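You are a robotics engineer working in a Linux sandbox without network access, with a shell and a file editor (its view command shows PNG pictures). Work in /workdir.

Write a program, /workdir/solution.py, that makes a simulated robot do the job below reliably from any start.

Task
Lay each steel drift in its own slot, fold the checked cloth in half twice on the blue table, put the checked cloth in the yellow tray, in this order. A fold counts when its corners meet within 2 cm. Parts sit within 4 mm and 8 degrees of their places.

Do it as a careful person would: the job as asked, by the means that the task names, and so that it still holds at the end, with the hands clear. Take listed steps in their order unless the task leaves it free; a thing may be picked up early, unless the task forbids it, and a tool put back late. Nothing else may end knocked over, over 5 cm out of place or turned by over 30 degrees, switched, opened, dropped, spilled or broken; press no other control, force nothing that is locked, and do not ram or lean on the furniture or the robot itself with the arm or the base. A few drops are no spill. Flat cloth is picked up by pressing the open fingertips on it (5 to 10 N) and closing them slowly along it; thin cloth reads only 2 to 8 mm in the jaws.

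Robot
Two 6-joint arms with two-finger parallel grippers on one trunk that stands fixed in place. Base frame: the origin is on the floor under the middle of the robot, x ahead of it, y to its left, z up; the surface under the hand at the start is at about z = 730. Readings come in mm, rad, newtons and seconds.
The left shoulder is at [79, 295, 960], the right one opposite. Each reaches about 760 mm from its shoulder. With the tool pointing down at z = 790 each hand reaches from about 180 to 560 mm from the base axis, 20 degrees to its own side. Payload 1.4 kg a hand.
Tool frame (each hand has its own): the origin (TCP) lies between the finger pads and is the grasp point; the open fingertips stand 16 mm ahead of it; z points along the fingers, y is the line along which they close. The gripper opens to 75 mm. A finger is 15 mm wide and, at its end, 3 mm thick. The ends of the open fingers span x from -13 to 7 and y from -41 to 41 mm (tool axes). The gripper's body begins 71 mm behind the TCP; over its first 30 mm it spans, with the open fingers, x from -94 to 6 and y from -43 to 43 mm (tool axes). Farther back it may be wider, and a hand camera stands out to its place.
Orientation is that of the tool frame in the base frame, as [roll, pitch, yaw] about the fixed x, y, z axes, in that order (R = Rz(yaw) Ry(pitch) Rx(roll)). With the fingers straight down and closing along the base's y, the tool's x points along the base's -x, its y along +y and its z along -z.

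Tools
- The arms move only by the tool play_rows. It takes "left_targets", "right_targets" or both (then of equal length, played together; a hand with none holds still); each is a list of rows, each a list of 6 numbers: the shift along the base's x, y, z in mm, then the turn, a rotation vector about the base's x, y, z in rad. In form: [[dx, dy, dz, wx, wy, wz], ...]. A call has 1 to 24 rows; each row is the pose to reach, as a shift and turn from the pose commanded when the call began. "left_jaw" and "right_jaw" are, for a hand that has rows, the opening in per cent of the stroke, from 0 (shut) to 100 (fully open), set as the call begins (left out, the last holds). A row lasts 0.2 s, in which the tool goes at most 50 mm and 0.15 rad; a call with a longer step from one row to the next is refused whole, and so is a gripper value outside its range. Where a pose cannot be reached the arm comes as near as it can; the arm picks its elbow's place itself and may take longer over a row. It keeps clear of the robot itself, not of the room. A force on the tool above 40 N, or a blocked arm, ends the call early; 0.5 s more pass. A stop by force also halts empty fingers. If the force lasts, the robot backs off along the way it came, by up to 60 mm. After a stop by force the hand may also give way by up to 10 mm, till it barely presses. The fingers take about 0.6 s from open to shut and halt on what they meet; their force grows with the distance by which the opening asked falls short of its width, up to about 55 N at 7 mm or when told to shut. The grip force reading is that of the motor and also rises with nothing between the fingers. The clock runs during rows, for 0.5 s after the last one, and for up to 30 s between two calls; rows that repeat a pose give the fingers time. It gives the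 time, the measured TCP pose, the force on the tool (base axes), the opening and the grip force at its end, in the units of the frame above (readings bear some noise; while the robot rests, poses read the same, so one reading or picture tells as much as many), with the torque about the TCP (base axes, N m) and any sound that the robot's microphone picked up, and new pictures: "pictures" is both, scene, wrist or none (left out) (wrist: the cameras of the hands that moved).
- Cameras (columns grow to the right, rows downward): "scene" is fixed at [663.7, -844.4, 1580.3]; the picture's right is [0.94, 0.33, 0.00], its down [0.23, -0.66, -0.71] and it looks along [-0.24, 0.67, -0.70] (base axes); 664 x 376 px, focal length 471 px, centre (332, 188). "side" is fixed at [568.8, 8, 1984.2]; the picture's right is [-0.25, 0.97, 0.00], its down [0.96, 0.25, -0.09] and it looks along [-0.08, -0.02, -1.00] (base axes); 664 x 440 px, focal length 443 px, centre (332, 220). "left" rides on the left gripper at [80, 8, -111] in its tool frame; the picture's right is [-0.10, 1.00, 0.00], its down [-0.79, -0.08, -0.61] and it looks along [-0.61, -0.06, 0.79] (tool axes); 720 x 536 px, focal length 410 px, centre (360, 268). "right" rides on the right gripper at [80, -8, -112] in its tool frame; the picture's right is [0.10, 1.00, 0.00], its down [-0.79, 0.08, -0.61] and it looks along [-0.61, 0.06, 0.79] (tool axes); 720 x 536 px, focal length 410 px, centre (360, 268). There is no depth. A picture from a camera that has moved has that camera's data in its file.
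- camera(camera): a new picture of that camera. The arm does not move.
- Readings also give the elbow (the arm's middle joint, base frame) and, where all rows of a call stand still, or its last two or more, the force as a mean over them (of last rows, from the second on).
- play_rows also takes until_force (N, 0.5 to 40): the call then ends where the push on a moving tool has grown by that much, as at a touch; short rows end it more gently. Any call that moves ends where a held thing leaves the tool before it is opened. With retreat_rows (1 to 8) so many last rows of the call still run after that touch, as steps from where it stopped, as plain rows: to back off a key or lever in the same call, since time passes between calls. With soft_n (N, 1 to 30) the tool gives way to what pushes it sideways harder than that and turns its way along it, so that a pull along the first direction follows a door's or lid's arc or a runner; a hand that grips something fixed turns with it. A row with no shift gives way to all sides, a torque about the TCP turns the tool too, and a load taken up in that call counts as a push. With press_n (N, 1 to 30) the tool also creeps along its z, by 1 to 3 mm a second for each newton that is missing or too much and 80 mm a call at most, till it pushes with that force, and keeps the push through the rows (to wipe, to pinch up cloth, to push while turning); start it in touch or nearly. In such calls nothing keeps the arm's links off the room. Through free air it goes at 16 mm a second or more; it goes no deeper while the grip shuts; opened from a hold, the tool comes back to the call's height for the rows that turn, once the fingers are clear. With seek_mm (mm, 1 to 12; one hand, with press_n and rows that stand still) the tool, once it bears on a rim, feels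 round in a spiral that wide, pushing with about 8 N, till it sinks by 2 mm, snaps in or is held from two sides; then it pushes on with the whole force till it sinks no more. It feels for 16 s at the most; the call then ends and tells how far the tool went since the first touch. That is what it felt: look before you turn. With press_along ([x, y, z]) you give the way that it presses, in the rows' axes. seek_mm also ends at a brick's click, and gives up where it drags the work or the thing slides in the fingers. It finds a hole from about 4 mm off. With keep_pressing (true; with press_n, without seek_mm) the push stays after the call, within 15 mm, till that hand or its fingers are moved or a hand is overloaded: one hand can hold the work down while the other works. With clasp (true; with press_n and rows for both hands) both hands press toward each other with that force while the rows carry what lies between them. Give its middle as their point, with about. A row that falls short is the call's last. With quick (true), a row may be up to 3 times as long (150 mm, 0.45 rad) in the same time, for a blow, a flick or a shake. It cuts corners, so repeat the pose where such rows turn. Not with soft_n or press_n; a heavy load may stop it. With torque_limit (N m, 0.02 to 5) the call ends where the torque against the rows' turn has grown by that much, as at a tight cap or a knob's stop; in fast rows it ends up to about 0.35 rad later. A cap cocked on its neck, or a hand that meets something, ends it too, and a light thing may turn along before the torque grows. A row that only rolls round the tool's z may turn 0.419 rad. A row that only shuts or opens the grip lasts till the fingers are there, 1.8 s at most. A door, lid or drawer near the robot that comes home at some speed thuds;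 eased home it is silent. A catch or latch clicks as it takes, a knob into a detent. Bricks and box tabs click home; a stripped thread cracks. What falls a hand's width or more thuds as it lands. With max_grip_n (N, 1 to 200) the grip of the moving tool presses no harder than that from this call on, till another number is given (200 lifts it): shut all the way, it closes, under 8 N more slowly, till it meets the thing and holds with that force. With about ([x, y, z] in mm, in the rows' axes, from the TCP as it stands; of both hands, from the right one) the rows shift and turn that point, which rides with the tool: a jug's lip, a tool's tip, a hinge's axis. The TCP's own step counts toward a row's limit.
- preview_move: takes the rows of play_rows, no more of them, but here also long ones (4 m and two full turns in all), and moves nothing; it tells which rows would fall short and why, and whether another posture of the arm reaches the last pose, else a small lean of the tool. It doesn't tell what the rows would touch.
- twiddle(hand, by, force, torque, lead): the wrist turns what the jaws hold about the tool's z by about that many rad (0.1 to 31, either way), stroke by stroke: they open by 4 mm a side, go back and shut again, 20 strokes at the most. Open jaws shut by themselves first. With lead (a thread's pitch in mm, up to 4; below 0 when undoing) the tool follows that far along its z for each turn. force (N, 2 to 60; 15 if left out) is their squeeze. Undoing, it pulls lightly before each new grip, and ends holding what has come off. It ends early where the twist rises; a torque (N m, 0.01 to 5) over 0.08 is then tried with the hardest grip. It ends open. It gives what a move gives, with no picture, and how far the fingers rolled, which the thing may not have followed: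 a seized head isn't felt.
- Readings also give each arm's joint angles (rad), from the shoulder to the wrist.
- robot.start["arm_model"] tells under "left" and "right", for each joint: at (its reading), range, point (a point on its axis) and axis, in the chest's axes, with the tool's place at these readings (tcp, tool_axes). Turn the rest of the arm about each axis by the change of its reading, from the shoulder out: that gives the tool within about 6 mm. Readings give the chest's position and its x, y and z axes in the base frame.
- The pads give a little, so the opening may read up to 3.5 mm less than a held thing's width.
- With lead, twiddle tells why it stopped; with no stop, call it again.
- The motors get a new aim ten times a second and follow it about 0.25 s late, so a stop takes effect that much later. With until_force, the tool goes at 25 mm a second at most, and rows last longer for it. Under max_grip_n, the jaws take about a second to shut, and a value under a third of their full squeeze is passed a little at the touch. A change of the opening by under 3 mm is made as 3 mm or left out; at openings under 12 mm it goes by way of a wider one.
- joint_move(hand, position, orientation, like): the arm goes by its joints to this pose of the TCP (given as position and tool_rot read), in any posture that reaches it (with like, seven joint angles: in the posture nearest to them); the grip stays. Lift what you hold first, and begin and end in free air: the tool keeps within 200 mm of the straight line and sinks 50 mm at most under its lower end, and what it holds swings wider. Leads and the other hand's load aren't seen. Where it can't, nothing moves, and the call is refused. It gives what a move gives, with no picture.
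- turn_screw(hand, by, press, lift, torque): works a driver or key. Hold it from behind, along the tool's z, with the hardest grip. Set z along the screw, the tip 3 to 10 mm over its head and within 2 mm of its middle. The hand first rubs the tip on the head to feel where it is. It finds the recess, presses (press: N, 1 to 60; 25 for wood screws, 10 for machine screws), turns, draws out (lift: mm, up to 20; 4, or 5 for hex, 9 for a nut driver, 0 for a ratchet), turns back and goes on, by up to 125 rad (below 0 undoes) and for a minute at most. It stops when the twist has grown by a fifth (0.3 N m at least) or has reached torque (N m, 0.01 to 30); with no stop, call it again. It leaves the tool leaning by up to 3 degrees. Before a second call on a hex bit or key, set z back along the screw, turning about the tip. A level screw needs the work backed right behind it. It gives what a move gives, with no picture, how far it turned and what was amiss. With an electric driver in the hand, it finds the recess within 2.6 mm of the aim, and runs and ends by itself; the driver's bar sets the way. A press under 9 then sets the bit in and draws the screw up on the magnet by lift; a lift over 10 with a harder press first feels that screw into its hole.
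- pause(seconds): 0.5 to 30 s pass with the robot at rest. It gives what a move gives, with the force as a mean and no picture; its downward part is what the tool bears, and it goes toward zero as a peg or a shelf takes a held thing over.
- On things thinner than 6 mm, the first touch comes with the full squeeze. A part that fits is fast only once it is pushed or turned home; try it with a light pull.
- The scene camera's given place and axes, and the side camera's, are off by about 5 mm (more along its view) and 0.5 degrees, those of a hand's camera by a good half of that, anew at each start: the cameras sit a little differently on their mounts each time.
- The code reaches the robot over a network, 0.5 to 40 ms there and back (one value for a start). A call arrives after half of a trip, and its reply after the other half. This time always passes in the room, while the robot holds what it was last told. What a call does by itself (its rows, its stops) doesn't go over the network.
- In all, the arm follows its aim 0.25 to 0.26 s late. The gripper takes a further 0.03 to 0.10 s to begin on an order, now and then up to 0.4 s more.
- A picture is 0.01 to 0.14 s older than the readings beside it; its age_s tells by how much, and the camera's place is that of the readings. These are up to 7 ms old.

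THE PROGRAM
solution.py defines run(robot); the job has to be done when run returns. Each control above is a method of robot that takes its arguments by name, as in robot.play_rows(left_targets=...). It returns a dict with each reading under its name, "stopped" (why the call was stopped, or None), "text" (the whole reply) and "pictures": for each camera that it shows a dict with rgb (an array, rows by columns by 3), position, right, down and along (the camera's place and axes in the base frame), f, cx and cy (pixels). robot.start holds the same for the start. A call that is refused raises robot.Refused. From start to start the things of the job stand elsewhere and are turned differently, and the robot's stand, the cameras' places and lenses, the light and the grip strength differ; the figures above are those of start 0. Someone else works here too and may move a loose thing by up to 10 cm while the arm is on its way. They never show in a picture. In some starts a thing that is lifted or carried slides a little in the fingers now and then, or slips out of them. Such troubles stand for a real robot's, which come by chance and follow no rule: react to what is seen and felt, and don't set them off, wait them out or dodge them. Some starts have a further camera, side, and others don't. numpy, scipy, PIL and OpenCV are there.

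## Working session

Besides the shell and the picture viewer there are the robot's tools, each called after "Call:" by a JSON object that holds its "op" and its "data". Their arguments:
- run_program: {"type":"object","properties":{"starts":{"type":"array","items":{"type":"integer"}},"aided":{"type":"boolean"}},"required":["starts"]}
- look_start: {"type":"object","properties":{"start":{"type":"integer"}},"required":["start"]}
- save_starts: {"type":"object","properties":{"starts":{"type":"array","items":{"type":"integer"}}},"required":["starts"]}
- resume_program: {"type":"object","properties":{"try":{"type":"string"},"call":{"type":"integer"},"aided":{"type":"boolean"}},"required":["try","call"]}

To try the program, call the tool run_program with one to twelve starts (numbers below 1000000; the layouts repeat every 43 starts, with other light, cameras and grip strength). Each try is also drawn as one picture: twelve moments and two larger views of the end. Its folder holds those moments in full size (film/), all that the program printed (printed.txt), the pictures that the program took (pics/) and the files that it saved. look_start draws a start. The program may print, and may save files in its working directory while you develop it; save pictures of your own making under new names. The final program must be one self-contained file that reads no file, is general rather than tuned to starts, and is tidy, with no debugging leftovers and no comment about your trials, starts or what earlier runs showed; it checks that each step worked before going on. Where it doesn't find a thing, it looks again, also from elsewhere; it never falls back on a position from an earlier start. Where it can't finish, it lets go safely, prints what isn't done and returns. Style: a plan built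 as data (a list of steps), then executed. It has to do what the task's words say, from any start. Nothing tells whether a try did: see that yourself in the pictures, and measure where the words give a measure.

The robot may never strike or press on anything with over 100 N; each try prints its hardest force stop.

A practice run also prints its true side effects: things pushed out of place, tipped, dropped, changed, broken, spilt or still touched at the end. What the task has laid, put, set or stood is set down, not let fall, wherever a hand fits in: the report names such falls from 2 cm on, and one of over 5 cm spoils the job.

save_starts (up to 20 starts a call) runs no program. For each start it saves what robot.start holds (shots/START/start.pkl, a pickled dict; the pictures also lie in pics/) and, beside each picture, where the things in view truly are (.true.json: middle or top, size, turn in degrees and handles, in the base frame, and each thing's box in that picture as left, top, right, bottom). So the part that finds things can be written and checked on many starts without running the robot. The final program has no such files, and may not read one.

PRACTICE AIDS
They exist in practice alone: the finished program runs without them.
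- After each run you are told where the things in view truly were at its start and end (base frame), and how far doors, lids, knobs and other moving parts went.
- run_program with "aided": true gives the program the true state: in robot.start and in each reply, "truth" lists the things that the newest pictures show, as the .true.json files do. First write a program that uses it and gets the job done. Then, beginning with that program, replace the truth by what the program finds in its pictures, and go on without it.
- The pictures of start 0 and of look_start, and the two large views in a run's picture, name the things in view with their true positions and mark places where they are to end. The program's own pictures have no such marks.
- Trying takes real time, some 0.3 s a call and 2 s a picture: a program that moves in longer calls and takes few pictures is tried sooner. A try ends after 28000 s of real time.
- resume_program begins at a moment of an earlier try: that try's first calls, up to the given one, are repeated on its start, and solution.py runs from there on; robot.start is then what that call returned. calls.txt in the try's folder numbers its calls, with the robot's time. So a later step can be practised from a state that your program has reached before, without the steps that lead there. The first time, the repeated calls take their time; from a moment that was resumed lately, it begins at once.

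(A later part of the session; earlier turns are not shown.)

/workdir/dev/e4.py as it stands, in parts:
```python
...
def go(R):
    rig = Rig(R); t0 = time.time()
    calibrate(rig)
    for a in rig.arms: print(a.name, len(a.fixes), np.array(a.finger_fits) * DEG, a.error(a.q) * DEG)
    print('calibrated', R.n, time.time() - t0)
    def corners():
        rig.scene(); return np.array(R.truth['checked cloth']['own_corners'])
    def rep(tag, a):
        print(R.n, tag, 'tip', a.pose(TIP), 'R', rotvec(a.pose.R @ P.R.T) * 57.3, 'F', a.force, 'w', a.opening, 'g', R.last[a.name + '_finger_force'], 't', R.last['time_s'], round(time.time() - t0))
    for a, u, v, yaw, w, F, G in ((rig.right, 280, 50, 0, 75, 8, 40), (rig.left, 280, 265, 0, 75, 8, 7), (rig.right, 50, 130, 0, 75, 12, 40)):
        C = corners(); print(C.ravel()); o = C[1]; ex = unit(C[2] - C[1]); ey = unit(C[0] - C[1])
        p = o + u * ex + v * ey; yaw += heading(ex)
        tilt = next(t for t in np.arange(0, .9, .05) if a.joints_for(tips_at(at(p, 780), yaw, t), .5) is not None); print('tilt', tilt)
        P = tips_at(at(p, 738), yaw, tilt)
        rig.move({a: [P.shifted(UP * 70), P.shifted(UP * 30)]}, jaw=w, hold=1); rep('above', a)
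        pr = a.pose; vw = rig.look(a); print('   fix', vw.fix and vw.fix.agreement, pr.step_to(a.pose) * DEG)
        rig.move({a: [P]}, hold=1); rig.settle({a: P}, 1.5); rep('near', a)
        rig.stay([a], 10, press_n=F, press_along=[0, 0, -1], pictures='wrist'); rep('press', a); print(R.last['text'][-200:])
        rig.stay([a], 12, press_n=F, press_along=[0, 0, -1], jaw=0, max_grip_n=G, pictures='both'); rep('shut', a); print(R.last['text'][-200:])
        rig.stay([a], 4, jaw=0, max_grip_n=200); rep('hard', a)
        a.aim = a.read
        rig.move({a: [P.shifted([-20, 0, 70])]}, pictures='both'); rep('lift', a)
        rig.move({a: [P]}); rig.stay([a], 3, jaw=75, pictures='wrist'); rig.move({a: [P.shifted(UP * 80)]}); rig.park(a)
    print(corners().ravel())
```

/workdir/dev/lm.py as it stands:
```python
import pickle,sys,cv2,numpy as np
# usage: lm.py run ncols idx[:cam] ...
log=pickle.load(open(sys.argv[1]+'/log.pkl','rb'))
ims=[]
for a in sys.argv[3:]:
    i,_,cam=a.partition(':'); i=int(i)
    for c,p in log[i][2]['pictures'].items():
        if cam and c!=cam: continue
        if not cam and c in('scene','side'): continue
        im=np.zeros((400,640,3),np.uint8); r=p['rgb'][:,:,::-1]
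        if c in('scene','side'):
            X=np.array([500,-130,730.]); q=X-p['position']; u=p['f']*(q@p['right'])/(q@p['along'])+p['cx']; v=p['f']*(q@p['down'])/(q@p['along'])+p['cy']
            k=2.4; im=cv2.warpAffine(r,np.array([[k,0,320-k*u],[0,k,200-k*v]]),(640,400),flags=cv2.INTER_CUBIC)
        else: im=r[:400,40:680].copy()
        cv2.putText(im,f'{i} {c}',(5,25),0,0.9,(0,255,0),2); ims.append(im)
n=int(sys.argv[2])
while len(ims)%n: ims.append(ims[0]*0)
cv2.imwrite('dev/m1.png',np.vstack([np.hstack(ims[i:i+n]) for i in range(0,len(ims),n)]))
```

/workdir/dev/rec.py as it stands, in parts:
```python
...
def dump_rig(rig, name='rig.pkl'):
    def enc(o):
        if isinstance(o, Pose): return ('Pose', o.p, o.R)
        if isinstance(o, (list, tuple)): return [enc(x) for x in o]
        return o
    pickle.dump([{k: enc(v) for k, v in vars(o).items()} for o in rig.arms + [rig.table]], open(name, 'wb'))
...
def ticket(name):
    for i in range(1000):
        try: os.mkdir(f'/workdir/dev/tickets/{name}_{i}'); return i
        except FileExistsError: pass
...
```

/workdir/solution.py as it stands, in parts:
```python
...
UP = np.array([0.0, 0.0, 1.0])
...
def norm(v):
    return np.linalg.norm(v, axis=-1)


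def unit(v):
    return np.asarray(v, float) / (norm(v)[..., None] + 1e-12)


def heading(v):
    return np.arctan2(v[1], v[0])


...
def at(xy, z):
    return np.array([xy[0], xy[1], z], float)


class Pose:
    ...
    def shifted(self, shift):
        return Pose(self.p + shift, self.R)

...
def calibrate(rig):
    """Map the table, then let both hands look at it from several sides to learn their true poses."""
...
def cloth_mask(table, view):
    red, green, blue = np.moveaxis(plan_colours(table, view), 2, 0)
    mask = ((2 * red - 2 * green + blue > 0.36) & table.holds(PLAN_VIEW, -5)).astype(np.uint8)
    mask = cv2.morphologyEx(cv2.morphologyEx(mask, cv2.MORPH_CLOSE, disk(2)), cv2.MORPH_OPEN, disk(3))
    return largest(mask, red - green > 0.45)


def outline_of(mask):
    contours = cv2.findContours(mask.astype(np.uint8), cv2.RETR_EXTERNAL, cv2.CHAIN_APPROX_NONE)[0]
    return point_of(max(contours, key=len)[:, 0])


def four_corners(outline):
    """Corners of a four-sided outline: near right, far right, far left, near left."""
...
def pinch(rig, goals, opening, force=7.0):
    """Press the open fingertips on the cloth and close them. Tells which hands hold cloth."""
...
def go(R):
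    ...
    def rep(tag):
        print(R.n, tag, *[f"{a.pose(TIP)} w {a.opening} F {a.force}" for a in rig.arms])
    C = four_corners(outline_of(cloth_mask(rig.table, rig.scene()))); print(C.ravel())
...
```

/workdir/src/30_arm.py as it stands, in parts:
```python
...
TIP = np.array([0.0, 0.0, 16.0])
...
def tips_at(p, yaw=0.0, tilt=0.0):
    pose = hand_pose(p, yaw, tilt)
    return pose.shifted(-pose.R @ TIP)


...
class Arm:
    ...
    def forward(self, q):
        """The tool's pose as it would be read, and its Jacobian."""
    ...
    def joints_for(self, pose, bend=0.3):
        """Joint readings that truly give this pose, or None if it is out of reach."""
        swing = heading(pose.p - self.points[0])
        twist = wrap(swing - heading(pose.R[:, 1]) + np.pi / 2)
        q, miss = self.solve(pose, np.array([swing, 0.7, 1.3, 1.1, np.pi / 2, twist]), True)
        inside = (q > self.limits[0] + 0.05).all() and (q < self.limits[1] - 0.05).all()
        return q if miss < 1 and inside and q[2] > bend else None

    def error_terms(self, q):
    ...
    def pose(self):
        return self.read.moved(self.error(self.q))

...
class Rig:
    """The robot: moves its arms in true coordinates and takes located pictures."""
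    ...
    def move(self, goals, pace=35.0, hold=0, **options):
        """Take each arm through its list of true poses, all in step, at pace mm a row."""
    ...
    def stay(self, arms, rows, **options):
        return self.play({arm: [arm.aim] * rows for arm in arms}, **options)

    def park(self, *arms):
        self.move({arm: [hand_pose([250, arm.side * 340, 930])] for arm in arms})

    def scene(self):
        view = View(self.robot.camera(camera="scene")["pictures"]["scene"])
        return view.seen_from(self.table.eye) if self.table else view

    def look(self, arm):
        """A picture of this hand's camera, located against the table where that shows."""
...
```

Call:
{"op": "resume_program", "data": {"try": "009_start0", "call": 22, "aided": true}}

```text
start 0: the program ran to its end; ended at 71 s after 18 calls; force stops 0; side effects: none; picture: runs/012_start0/film.png
truly, at the start (base frame, mm): long drift middle [384.0, 187.0, 738.0], turned 103.0 degrees; medium drift middle [362.0, 377.0, 738.0], turned -97.0 degrees; short drift middle [303.0, 168.0, 738.0], turned 123.0 degrees; stubby drift middle [432.0, 330.0, 738.0], turned -136.0 degrees; tiny drift middle [458.0, 145.0, 738.0], turned -45.0 degrees; checked cloth middle [493.0, -95.0, 731.0], its own corners [[316.0, 38.0, 731.0], [361.0, -270.0, 731.0], [673.0, -228.0, 731.0], [628.0, 84.0, 731.0]], 100% lying open; blue table top [545.0, -15.0, 730.0], turned -90.0 degrees; yellow tray top [422.0, -390.0, 734.0], turned -96.0 degrees; yellow tray middle [422.0, -390.0, 745.0], turned -96.0 degrees
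truly, at the end (base frame, mm): long drift middle [384.0, 187.0, 738.0], turned 103.0 degrees; medium drift middle [362.0, 377.0, 738.0], turned -97.0 degrees; short drift middle [303.0, 168.0, 738.0], turned 123.0 degrees; stubby drift middle [432.0, 330.0, 738.0], turned -136.0 degrees; tiny drift middle [458.0, 145.0, 738.0], turned -45.0 degrees; checked cloth middle [377.0, -114.0, 734.0], its own corners [[313.0, 37.0, 731.0], [364.0, -270.0, 731.0], [382.0, -248.0, 740.0], [341.0, 28.0, 734.0]], 45% lying open; blue table top [545.0, -15.0, 730.0], turned -90.0 degrees; yellow tray top [422.0, -390.0, 734.0], turned -96.0 degrees; yellow tray middle [422.0, -390.0, 745.0], turned -96.0 degrees
[ 358.15 -260.74  674.9  -229.16  629.21   83.52  315.91   35.03]
tilt 0.5
tilt 0.65
{<<run_path>.Arm object at 0x7fd9b65c1f90>: True, <<run_path>.Arm object at 0x7fd9b65c8c20>: True}
7 pinched [628.24  36.2  735.59] w 2.8 F [-0.1 -1.   7.4] [ 661.56 -185.11  731.88] w 2.8 F [-0.3  1.7  7.6]
9 up [522.98  19.62 842.82] w 1.9 F [ 2.1 -3.1  0.1] [ 555.43 -201.64  839.92] w 2.8 F [ 2.1  2.5 -0.1]
10 over [407.02   3.94 813.91] w 1.9 F [ 2.2 -2.7  0.2] [ 437.75 -216.95  810.58] w 2.8 F [ 0.3  0.6 -0.5]
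11 down [333.55  -6.84 749.  ] w 1.9 F [ 0.2 -1.   0.3] [ 364.49 -226.12  746.07] w 2.8 F [0.5 0.9 0.5]
12 held [ 313.   37.  731.  364. -270.  731.  376. -224.  741.  330.   11.  739.] 765.0
14 open [ 313.   37.  731.  364. -270.  731.  382. -248.  740.  341.   28.  734.] 756.0
18 end [ 313.   37.  731.  364. -270.  731.  382. -248.  740.  341.   28.  734.] 756.0
```

```bash
cd /workdir; python3 dev/lm.py runs/012_start0 3 8:left 8:right 9:scene 10:scene 11:scene 11:right 11:left 17:scene 18:side
```

```text
(no output)
```

View /workdir/dev/m1.png

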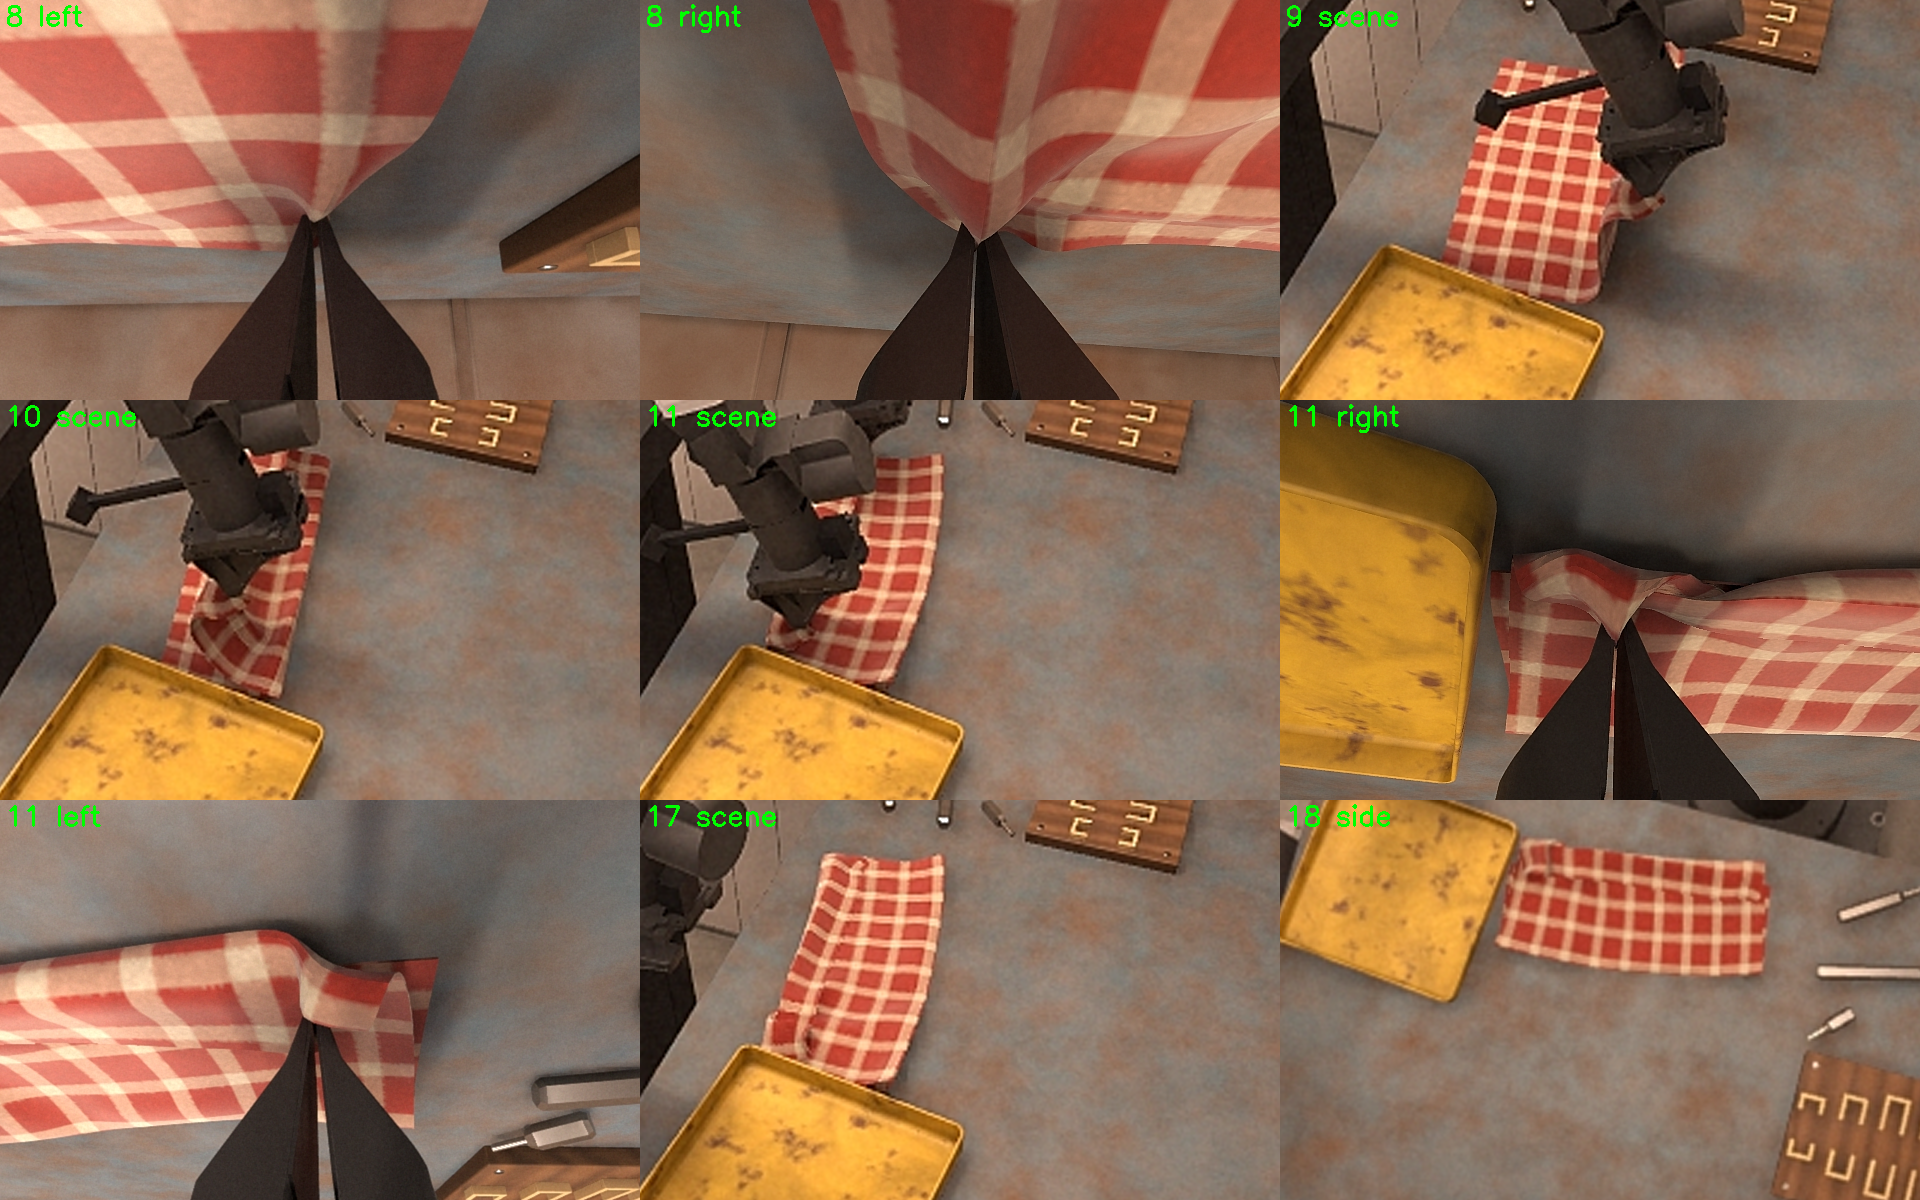

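```bash
cd /workdir; python3 - <<'E'
import json,numpy as np
for s in range(43):
    T={}
    for c in('scene','side'):
        for t in json.load(open(f'shots/{s}/pics/000_{c}.true.json'))['things']: T[t['name']]=t
    C=np.array(T['checked cloth']['own_corners']); d=C[2]-C[1]
    print(s,'tab',[int(v) for v in T['blue table']['top'][:2]],'cl',[int(v) for v in C.mean(0)[:2]],round(np.degrees(np.arctan2(d[1],d[0]))),'tr',[int(v) for v in T['yellow tray']['centre'][:2]],end=' | ' if s%3<2 else '\n')
E
```

```text
0 tab [545, -15] cl [494, -94] 8 tr [422, -390] | 1 tab [545, 35] cl [487, -34] 7 tr [429, -353] | Traceback (most recent call last):
  File "<stdin>", line 7, in <module>
KeyError: 'centre'
```

```bash
cd /workdir; cat > dev/lay.py <<'E'
import json,numpy as np
for s in range(43):
    T={}
    for c in('scene','side'):
        for t in json.load(open(f'shots/{s}/pics/000_{c}.true.json'))['things']: T[t['name']]=t
    C=np.array(T['checked cloth']['own_corners']); d=C[2]-C[1]; tr=T['yellow tray']
    print(s,'tab',[int(v) for v in T['blue table']['top'][:2]],'cl',[int(v) for v in C.mean(0)[:2]],round(np.degrees(np.arctan2(d[1],d[0]))),'tr',[int(v) for v in tr.get('centre',tr.get('top'))[:2]],end=' | ' if s%3<2 else '\n')
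E
python3 dev/lay.py
```

```text
0 tab [545, -15] cl [494, -94] 8 tr [422, -390] | 1 tab [545, 35] cl [487, -34] 7 tr [429, -353] | 2 tab [595, -15] cl [518, -72] 8 tr [495, -387]
3 tab [545, 35] cl [437, -30] 9 tr [479, -329] | 4 tab [595, 35] cl [516, -30] 11 tr [560, -338] | 5 tab [545, -15] cl [521, -91] 6 tr [504, -377]
6 tab [545, -15] cl [487, -84] 7 tr [534, -403] | 7 tab [545, 35] cl [450, -38] 3 tr [461, -355] | 8 tab [595, 35] cl [564, -28] 2 tr [587, -342]
9 tab [545, 35] cl [487, -34] 7 tr [568, -346] | 10 tab [595, -15] cl [537, -84] 7 tr [522, -403] | 11 tab [595, 35] cl [548, -40] 8 tr [542, -329]
12 tab [595, -15] cl [603, -86] 4 tr [562, -370] | 13 tab [595, 35] cl [537, -34] 7 tr [587, -355] | 14 tab [495, 35] cl [443, -48] 8 tr [374, -344]
15 tab [595, -65] cl [576, -138] 5 tr [439, -448] | 16 tab [595, 35] cl [506, -25] 10 tr [613, -318] | 17 tab [495, 35] cl [480, -16] 5 tr [390, -348]
18 tab [495, -15] cl [437, -84] 7 tr [510, -387] | 19 tab [495, 35] cl [476, -14] 14 tr [377, -344] | 20 tab [545, 85] cl [487, 15] 7 tr [602, -293]
21 tab [495, 35] cl [437, -34] 7 tr [471, -320] | 22 tab [545, -15] cl [487, -84] 7 tr [464, -406] | 23 tab [545, -65] cl [466, -125] 0 tr [386, -449]
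24 tab [545, -15] cl [468, -83] 9 tr [429, -382] | 25 tab [545, -15] cl [494, -92] 8 tr [483, -386] | 26 tab [545, -15] cl [487, -84] 7 tr [488, -407]
27 tab [495, 35] cl [437, -34] 7 tr [396, -344] | 28 tab [545, -15] cl [473, -68] 4 tr [530, -381] | 29 tab [545, -15] cl [470, -66] 6 tr [483, -405]
30 tab [545, -15] cl [487, -84] 7 tr [502, -407] | 31 tab [545, -15] cl [487, -84] 7 tr [557, -367] | 32 tab [595, -65] cl [487, -137] 7 tr [566, -421]
33 tab [595, 85] cl [588, 33] -1 tr [474, -305] | 34 tab [495, 85] cl [428, 27] 7 tr [400, -293] | 35 tab [545, 85] cl [467, 6] 8 tr [529, -282]
36 tab [595, 35] cl [519, -25] 5 tr [511, -344] | 37 tab [495, 35] cl [404, -37] 8 tr [476, -342] | 38 tab [545, 85] cl [471, 20] 7 tr [444, -292]
39 tab [595, 35] cl [582, -30] 6 tr [592, -336] | 40 tab [595, -15] cl [537, -84] 7 tr [541, -387] | 41 tab [545, -15] cl [487, -84] 7 tr [427, -397]
42 tab [545, 35] cl [467, -45] 7 tr [509, -340] | 
```

```bash
cd /workdir; python3 - <<'E'
s=open('src/30_arm.py').read()
s=s.replace('''        return q if miss < 1 and inside and q[2] > bend else None
''','''        return q if miss < 1 and inside and q[2] > bend and self.clear_of_body(self.forward(q)[0]) else None

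    def clear_of_body(self, read):
        """Whether camera and gripper keep off the arm's own foot and the beam that it stands on."""
        camera = [80, 8 * self.side, -111]
        x, y, z = read([camera] + [[0, across, back] for across in (-38, 38) for back in (10, -50, -110)]).T
        beam = np.hypot(np.maximum(x - 160, 0), np.maximum(abs(z - 815) - 20, 0))
        foot = np.hypot(x - self.points[0][0], y - self.points[0][1]) - 65 + np.maximum(z - 1000, 0)
        return min(beam.min(), foot.min()) > 31
''')
open('src/30_arm.py','w').write(s)
E
cat > dev/e8.py <<'E'
def go(R):
    k = ticket('b'); PHI, W, OUT = [(45, 40, -6), (45, 40, 4), (45, 60, 4), (0, 30, 4), (25, 45, 4), (45, 28, 4)][k]; print('variant', k, PHI, W, OUT)
    rig = Rig(R); calibrate(rig); dump_rig(rig); print('calibrated', R.n)
    def truth(tag):
        R.camera(camera='side'); c = np.array(R.truth['checked cloth']['own_corners']); print(R.n, tag, (c[2] - c[1]), c[3] - c[0], R.truth['checked cloth'].get('top_z'))
    def rep(tag):
        print(R.n, tag, *[f"{a.pose(TIP)} w {a.opening}" for a in rig.arms])
    C = four_corners(outline_of(cloth_mask(rig.table, rig.scene())))
    ex = unit(C[1] - C[0] + C[2] - C[3]); ey = np.array([-ex[1], ex[0]]); phi = np.radians(PHI)
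    G = {}; paths = {}
    for a, far, near in ((rig.right, C[1], C[0]), (rig.left, C[2], C[3])):
        out = ex * np.sin(phi) + a.side * ey * np.cos(phi); yaw = heading(ex) - a.side * phi
        off = out * (OUT - W / 2) - ex * 9 * max(0, 1 - PHI / 45)
        tilt = next(t for t in np.arange(0, .9, .05) if a.joints_for(tips_at(at(far + off, 800), yaw, t), .35) is not None)
        rig.move({a: [tips_at(at(far + off, 790), yaw, tilt)]}, jaw=W)
        o = outline_of(cloth_mask(rig.table, rig.look(a))); o = o[norm(o - far) < 30]
        c = ex * np.percentile(o @ ex, 85) + a.side * ey * np.percentile(o @ ey * a.side, 85); print('tilt', tilt, far, c)
        p = c + off; q = near + (off @ ey) * ey - (off @ ex) * ex
        G[a] = tips_at(at(p, 731), yaw, tilt)
        t1 = next(t for t in np.arange(.4, -.3, -.05) if a.joints_for(tips_at(at(q - 5 * ex, 740), yaw, t)) is not None)
        paths[a] = [tips_at(at(p + (q - p) * s, 731 + h), yaw, tilt * (1 - s) + t1 * s) for s, h in ((0.02, 25), (.15, 70), (.35, 110), (.55, 115), (.75, 80), (.9, 40), (1, 15))]
    print(list(pinch(rig, G, W).values())); rep('pinched'); rig.stay(rig.arms, 1, pictures='wrist')
    rig.move({a: p[:3] for a, p in paths.items()}, pace=15, pictures='scene'); rep('up')
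    rig.move({a: p[3:] for a, p in paths.items()}, pace=15, pictures='both'); rep('down'); truth('held')
    rig.stay(rig.arms, 4, jaw=40)
    rig.move({a: [p[-1].shifted(UP * 100)] for a, p in paths.items()}); rig.park(*rig.arms); rig.scene(); truth('end')
E
cat src/[1-6]*.py dev/rec.py dev/e8.py > solution.py
```

```text
(no output)
```

Call:
{"op": "run_program", "data": {"starts": [42,85,128,171,214,257], "aided": true}}

```text
start 42: the program ran to its end; ended at 78 s after 42 calls; force stops 0; side effects: none; picture: runs/013_start42/film.png
truly, at the start (base frame, mm): long drift middle [368.0, 264.0, 738.0], turned -91.0 degrees; medium drift middle [303.0, 327.0, 738.0], turned -79.0 degrees; short drift middle [444.0, 231.0, 738.0], turned 48.0 degrees; stubby drift middle [446.0, 320.0, 738.0], turned -24.0 degrees; tiny drift middle [433.0, 458.0, 738.0], turned -129.0 degrees; checked cloth middle [465.0, -46.0, 731.0], its own corners [[291.0, 92.0, 731.0], [331.0, -222.0, 731.0], [642.0, -183.0, 731.0], [604.0, 130.0, 731.0]], 100% lying open; blue table top [545.0, 35.0, 730.0], turned -90.0 degrees; yellow tray top [509.0, -340.0, 734.0], turned -95.0 degrees; yellow tray middle [509.0, -340.0, 745.0], turned -95.0 degrees
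truly, at the end (base frame, mm): long drift middle [368.0, 264.0, 738.0], turned -91.0 degrees; medium drift middle [303.0, 327.0, 738.0], turned -79.0 degrees; short drift middle [444.0, 231.0, 738.0], turned 48.0 degrees; stubby drift middle [446.0, 320.0, 738.0], turned -24.0 degrees; tiny drift middle [433.0, 458.0, 738.0], turned -129.0 degrees; checked cloth middle [401.0, -7.0, 735.0], its own corners [[225.0, 87.0, 731.0], [364.0, -201.0, 731.0], [586.0, -46.0, 731.0], [336.0, 114.0, 735.0]], 67% lying open; blue table top [545.0, 35.0, 730.0], turned -90.0 degrees; yellow tray top [509.0, -340.0, 734.0], turned -95.0 degrees; yellow tray middle [509.0, -340.0, 745.0], turned -95.0 degrees
variant 1 45 40 4
calibrated 22
tilt 0.5 [ 639.6  -182.55] [ 620.84 -167.67]
tilt 0.35000000000000003 [600.34 130.82] [596.19 126.08]
[False, True]
33 pinched [583.31 110.65 732.37] w 1.8 [ 610.02 -156.77  732.34] w 1.3
35 up [496.43 106.19 839.28] w 1.4 [ 512.75 -174.12  840.28] w 1.0
36 down [327.86  82.1  745.73] w 1.4 [ 326.08 -199.24  746.09] w 1.0
37 held [222. 155.   0.] [117.   1.   9.] 754.0
42 end [222. 155.   0.] [111.  27.   4.] 753.0

start 85: the program ran to its end; ended at 76 s after 42 calls; force stops 0; side effects: none; picture: runs/013_start85/film.png
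truly, at the start (base frame, mm): long drift middle [368.0, 264.0, 738.0], turned -91.0 degrees; medium drift middle [303.0, 327.0, 738.0], turned -79.0 degrees; short drift middle [444.0, 231.0, 738.0], turned 48.0 degrees; stubby drift middle [446.0, 320.0, 738.0], turned -24.0 degrees; tiny drift middle [434.0, 458.0, 738.0], turned -129.0 degrees; checked cloth middle [465.0, -46.0, 731.0], its own corners [[291.0, 91.0, 731.0], [331.0, -222.0, 731.0], [642.0, -183.0, 731.0], [604.0, 130.0, 731.0]], 100% lying open; blue table top [545.0, 35.0, 730.0], turned -90.0 degrees; yellow tray top [509.0, -340.0, 734.0], turned -95.0 degrees
truly, at the end (base frame, mm): long drift middle [368.0, 264.0, 738.0], turned -91.0 degrees; medium drift middle [303.0, 327.0, 738.0], turned -79.0 degrees; short drift middle [444.0, 231.0, 738.0], turned 48.0 degrees; stubby drift middle [446.0, 320.0, 738.0], turned -24.0 degrees; tiny drift middle [434.0, 458.0, 738.0], turned -129.0 degrees; checked cloth middle [464.0, -46.0, 731.0], its own corners [[287.0, 90.0, 731.0], [333.0, -226.0, 731.0], [642.0, -180.0, 731.0], [596.0, 131.0, 731.0]], 100% lying open; blue table top [545.0, 35.0, 730.0], turned -90.0 degrees; yellow tray top [509.0, -340.0, 734.0], turned -95.0 degrees; yellow tray middle [509.0, -340.0, 745.0], turned -95.0 degrees
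variant 3 0 30 4
calibrated 22
tilt 0.45 [ 639.74 -176.26] [ 636.37 -175.11]
tilt 0.35000000000000003 [599.36 140.09] [599.12 136.34]
[False, False]
33 pinched [591.44 123.33 734.27] w 0.0 [ 627.59 -166.    733.93] w 0.0
35 up [485.81 112.17 839.4 ] w 0.0 [ 522.47 -174.91  840.45] w 0.0
36 down [291.27  86.61 745.91] w 0.0 [ 325.51 -194.23  744.39] w 0.0
37 held [309.  46.   0.] [309.  41.   0.] 737.0
42 end [309.  46.   0.] [309.  41.   0.] 737.0

start 128: the program ran to its end; ended at 74 s after 40 calls; force stops 0; side effects: none; picture: runs/013_start128/film.png
truly, at the start (base frame, mm): long drift middle [368.0, 264.0, 738.0], turned -91.0 degrees; medium drift middle [303.0, 327.0, 738.0], turned -79.0 degrees; short drift middle [444.0, 231.0, 738.0], turned 48.0 degrees; stubby drift middle [446.0, 320.0, 738.0], turned -24.0 degrees; tiny drift middle [434.0, 458.0, 738.0], turned -129.0 degrees; checked cloth middle [465.0, -46.0, 731.0], its own corners [[291.0, 91.0, 731.0], [331.0, -222.0, 731.0], [642.0, -183.0, 731.0], [604.0, 130.0, 731.0]], 100% lying open; blue table top [545.0, 35.0, 730.0], turned -90.0 degrees; yellow tray top [509.0, -340.0, 734.0], turned -95.0 degrees
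truly, at the end (base frame, mm): long drift middle [368.0, 264.0, 738.0], turned -91.0 degrees; medium drift middle [303.0, 327.0, 738.0], turned -79.0 degrees; short drift middle [444.0, 231.0, 738.0], turned 48.0 degrees; stubby drift middle [446.0, 320.0, 738.0], turned -24.0 degrees; tiny drift middle [434.0, 458.0, 738.0], turned -129.0 degrees; checked cloth middle [356.0, -50.0, 733.0], its own corners [[257.0, 91.0, 731.0], [334.0, -216.0, 731.0], [368.0, -210.0, 734.0], [325.0, 92.0, 734.0]], 45% lying open; blue table top [545.0, 35.0, 730.0], turned -90.0 degrees; yellow tray top [509.0, -340.0, 734.0], turned -95.0 degrees; yellow tray middle [509.0, -340.0, 745.0], turned -95.0 degrees
variant 2 45 60 4
calibrated 20
tilt 0.5 [ 638.64 -187.78] [ 637.1  -185.49]
tilt 0.35000000000000003 [600.49 124.64] [596.83 121.6 ]
[True, True]
31 pinched [577.69  91.17 731.19] w 2.5 [ 614.93 -160.26  731.81] w 2.2
33 up [488.45  79.53 843.07] w 2.5 [ 518.7  -171.55  840.58] w 2.2
34 down [315.27  57.57 751.73] w 2.5 [ 341.78 -191.31  746.86] w 2.2
35 held [11. 34. 16.] [ 68. -26.   7.] 775.0
40 end [34.  6.  3.] [68.  1.  3.] 751.0

start 171: the program ran to its end; ended at 77 s after 42 calls; force stops 0; side effects: none; picture: runs/013_start171/film.png
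truly, at the start (base frame, mm): long drift middle [368.0, 264.0, 738.0], turned -91.0 degrees; medium drift middle [303.0, 327.0, 738.0], turned -79.0 degrees; short drift middle [444.0, 231.0, 738.0], turned 48.0 degrees; stubby drift middle [446.0, 320.0, 738.0], turned -24.0 degrees; tiny drift middle [434.0, 458.0, 738.0], turned -129.0 degrees; checked cloth middle [465.0, -46.0, 731.0], its own corners [[291.0, 91.0, 731.0], [331.0, -222.0, 731.0], [642.0, -183.0, 731.0], [604.0, 130.0, 731.0]], 100% lying open; blue table top [545.0, 35.0, 730.0], turned -90.0 degrees; yellow tray top [509.0, -340.0, 734.0], turned -95.0 degrees
truly, at the end (base frame, mm): long drift middle [368.0, 264.0, 738.0], turned -91.0 degrees; medium drift middle [303.0, 327.0, 738.0], turned -79.0 degrees; short drift middle [444.0, 231.0, 738.0], turned 48.0 degrees; stubby drift middle [446.0, 320.0, 738.0], turned -24.0 degrees; tiny drift middle [434.0, 458.0, 738.0], turned -129.0 degrees; checked cloth middle [349.0, -60.0, 733.0], its own corners [[268.0, 84.0, 731.0], [339.0, -223.0, 731.0], [352.0, -213.0, 736.0], [336.0, 82.0, 735.0]], 43% lying open; blue table top [545.0, 35.0, 730.0], turned -90.0 degrees; yellow tray top [509.0, -340.0, 734.0], turned -95.0 degrees; yellow tray middle [509.0, -340.0, 745.0], turned -95.0 degrees
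variant 4 25 45 4
calibrated 22
tilt 0.45 [ 648.38 -183.49] [ 646.59 -181.06]
tilt 0.35000000000000003 [607.78 133.9 ] [595.57 127.26]
[True, True]
33 pinched [582.73  99.69 733.1 ] w 2.0 [ 631.55 -154.31  735.03] w 1.7
35 up [487.41  89.22 840.61] w 2.0 [ 529.97 -165.65  840.44] w 1.7
36 down [314.86  65.32 748.53] w 2.0 [ 342.97 -190.61  747.28] w 1.7
37 held [ 0. 26. 15.] [49. -8.  5.] 767.0
42 end [13. 10.  5.] [68. -2.  4.] 752.0

start 214: the program ran to its end; ended at 78 s after 40 calls; force stops 0; side effects: none; picture: runs/013_start214/film.png
truly, at the start (base frame, mm): long drift middle [368.0, 264.0, 738.0], turned -91.0 degrees; medium drift middle [303.0, 327.0, 738.0], turned -79.0 degrees; short drift middle [444.0, 231.0, 738.0], turned 48.0 degrees; stubby drift middle [446.0, 320.0, 738.0], turned -24.0 degrees; tiny drift middle [434.0, 458.0, 738.0], turned -129.0 degrees; checked cloth middle [465.0, -46.0, 731.0], its own corners [[291.0, 91.0, 731.0], [331.0, -222.0, 731.0], [642.0, -183.0, 731.0], [604.0, 130.0, 731.0]], 100% lying open; blue table top [545.0, 35.0, 730.0], turned -90.0 degrees; yellow tray top [509.0, -340.0, 734.0], turned -95.0 degrees
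truly, at the end (base frame, mm): long drift middle [368.0, 264.0, 738.0], turned -91.0 degrees; medium drift middle [303.0, 327.0, 738.0], turned -79.0 degrees; short drift middle [444.0, 231.0, 738.0], turned 48.0 degrees; stubby drift middle [446.0, 320.0, 738.0], turned -24.0 degrees; tiny drift middle [434.0, 458.0, 738.0], turned -129.0 degrees; checked cloth middle [379.0, 1.0, 733.0], its own corners [[205.0, 53.0, 683.0], [377.0, -198.0, 731.0], [574.0, -35.0, 736.0], [272.0, 48.0, 735.0]], 68% lying open; blue table top [545.0, 35.0, 730.0], turned -90.0 degrees; yellow tray top [509.0, -340.0, 734.0], turned -95.0 degrees; yellow tray middle [509.0, -340.0, 745.0], turned -95.0 degrees
variant 0 45 40 -6
calibrated 20
tilt 0.5 [ 634.03 -178.59] [ 617.82 -177.26]
tilt 0.30000000000000004 [591.39 134.75] [578.64 129.87]
[False, True]
31 pinched [556.66 107.27 732.13] w 2.5 [ 597.44 -160.11  733.09] w 1.3
33 up [471.4  100.07 840.03] w 2.5 [ 505.78 -169.31  839.06] w 1.1
34 down [298.82  76.69 745.21] w 2.5 [ 330.94 -182.04  742.88] w 1.1
35 held [197. 166.   5.] [116.  35.  68.] 759.0
40 end [197. 163.   5.] [67. -5. 52.] 759.0

start 257: the program ran to its end; ended at 75 s after 40 calls; force stops 0; side effects: none; picture: runs/013_start257/film.png
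truly, at the start (base frame, mm): long drift middle [368.0, 264.0, 738.0], turned -91.0 degrees; medium drift middle [303.0, 327.0, 738.0], turned -79.0 degrees; short drift middle [444.0, 231.0, 738.0], turned 48.0 degrees; stubby drift middle [446.0, 320.0, 738.0], turned -24.0 degrees; tiny drift middle [434.0, 458.0, 738.0], turned -129.0 degrees; checked cloth middle [465.0, -46.0, 731.0], its own corners [[291.0, 91.0, 731.0], [331.0, -222.0, 731.0], [642.0, -183.0, 731.0], [604.0, 130.0, 731.0]], 100% lying open; blue table top [545.0, 35.0, 730.0], turned -90.0 degrees; yellow tray top [509.0, -340.0, 734.0], turned -95.0 degrees; yellow tray middle [509.0, -340.0, 745.0], turned -95.0 degrees
truly, at the end (base frame, mm): long drift middle [368.0, 264.0, 738.0], turned -91.0 degrees; medium drift middle [303.0, 327.0, 738.0], turned -79.0 degrees; short drift middle [444.0, 231.0, 738.0], turned 48.0 degrees; stubby drift middle [446.0, 320.0, 738.0], turned -24.0 degrees; tiny drift middle [434.0, 458.0, 738.0], turned -129.0 degrees; checked cloth middle [409.0, -8.0, 733.0], its own corners [[210.0, 55.0, 723.0], [387.0, -210.0, 731.0], [573.0, -92.0, 732.0], [330.0, 82.0, 743.0]], 74% lying open; blue table top [545.0, 35.0, 730.0], turned -90.0 degrees; yellow tray top [509.0, -340.0, 734.0], turned -95.0 degrees; yellow tray middle [509.0, -340.0, 745.0], turned -95.0 degrees
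variant 5 45 28 4
calibrated 20
tilt 0.55 [ 639.04 -190.5 ] [ 637.12 -189.  ]
tilt 0.35000000000000003 [598.12 125.97] [597.88 121.71]
[False, True]
31 pinched [588.48 111.86 732.96] w 1.6 [ 626.41 -179.95  733.98] w 0.0
33 up [497.43 105.19 839.29] w 1.6 [ 521.09 -198.78  838.47] w 0.0
34 down [322.09  80.63 745.49] w 1.6 [ 313.26 -213.82  744.93] w 0.0
35 held [185. 122.   1.] [123.  32.  21.] 754.0
40 end [186. 118.   1.] [120.  27.  20.] 751.0
```

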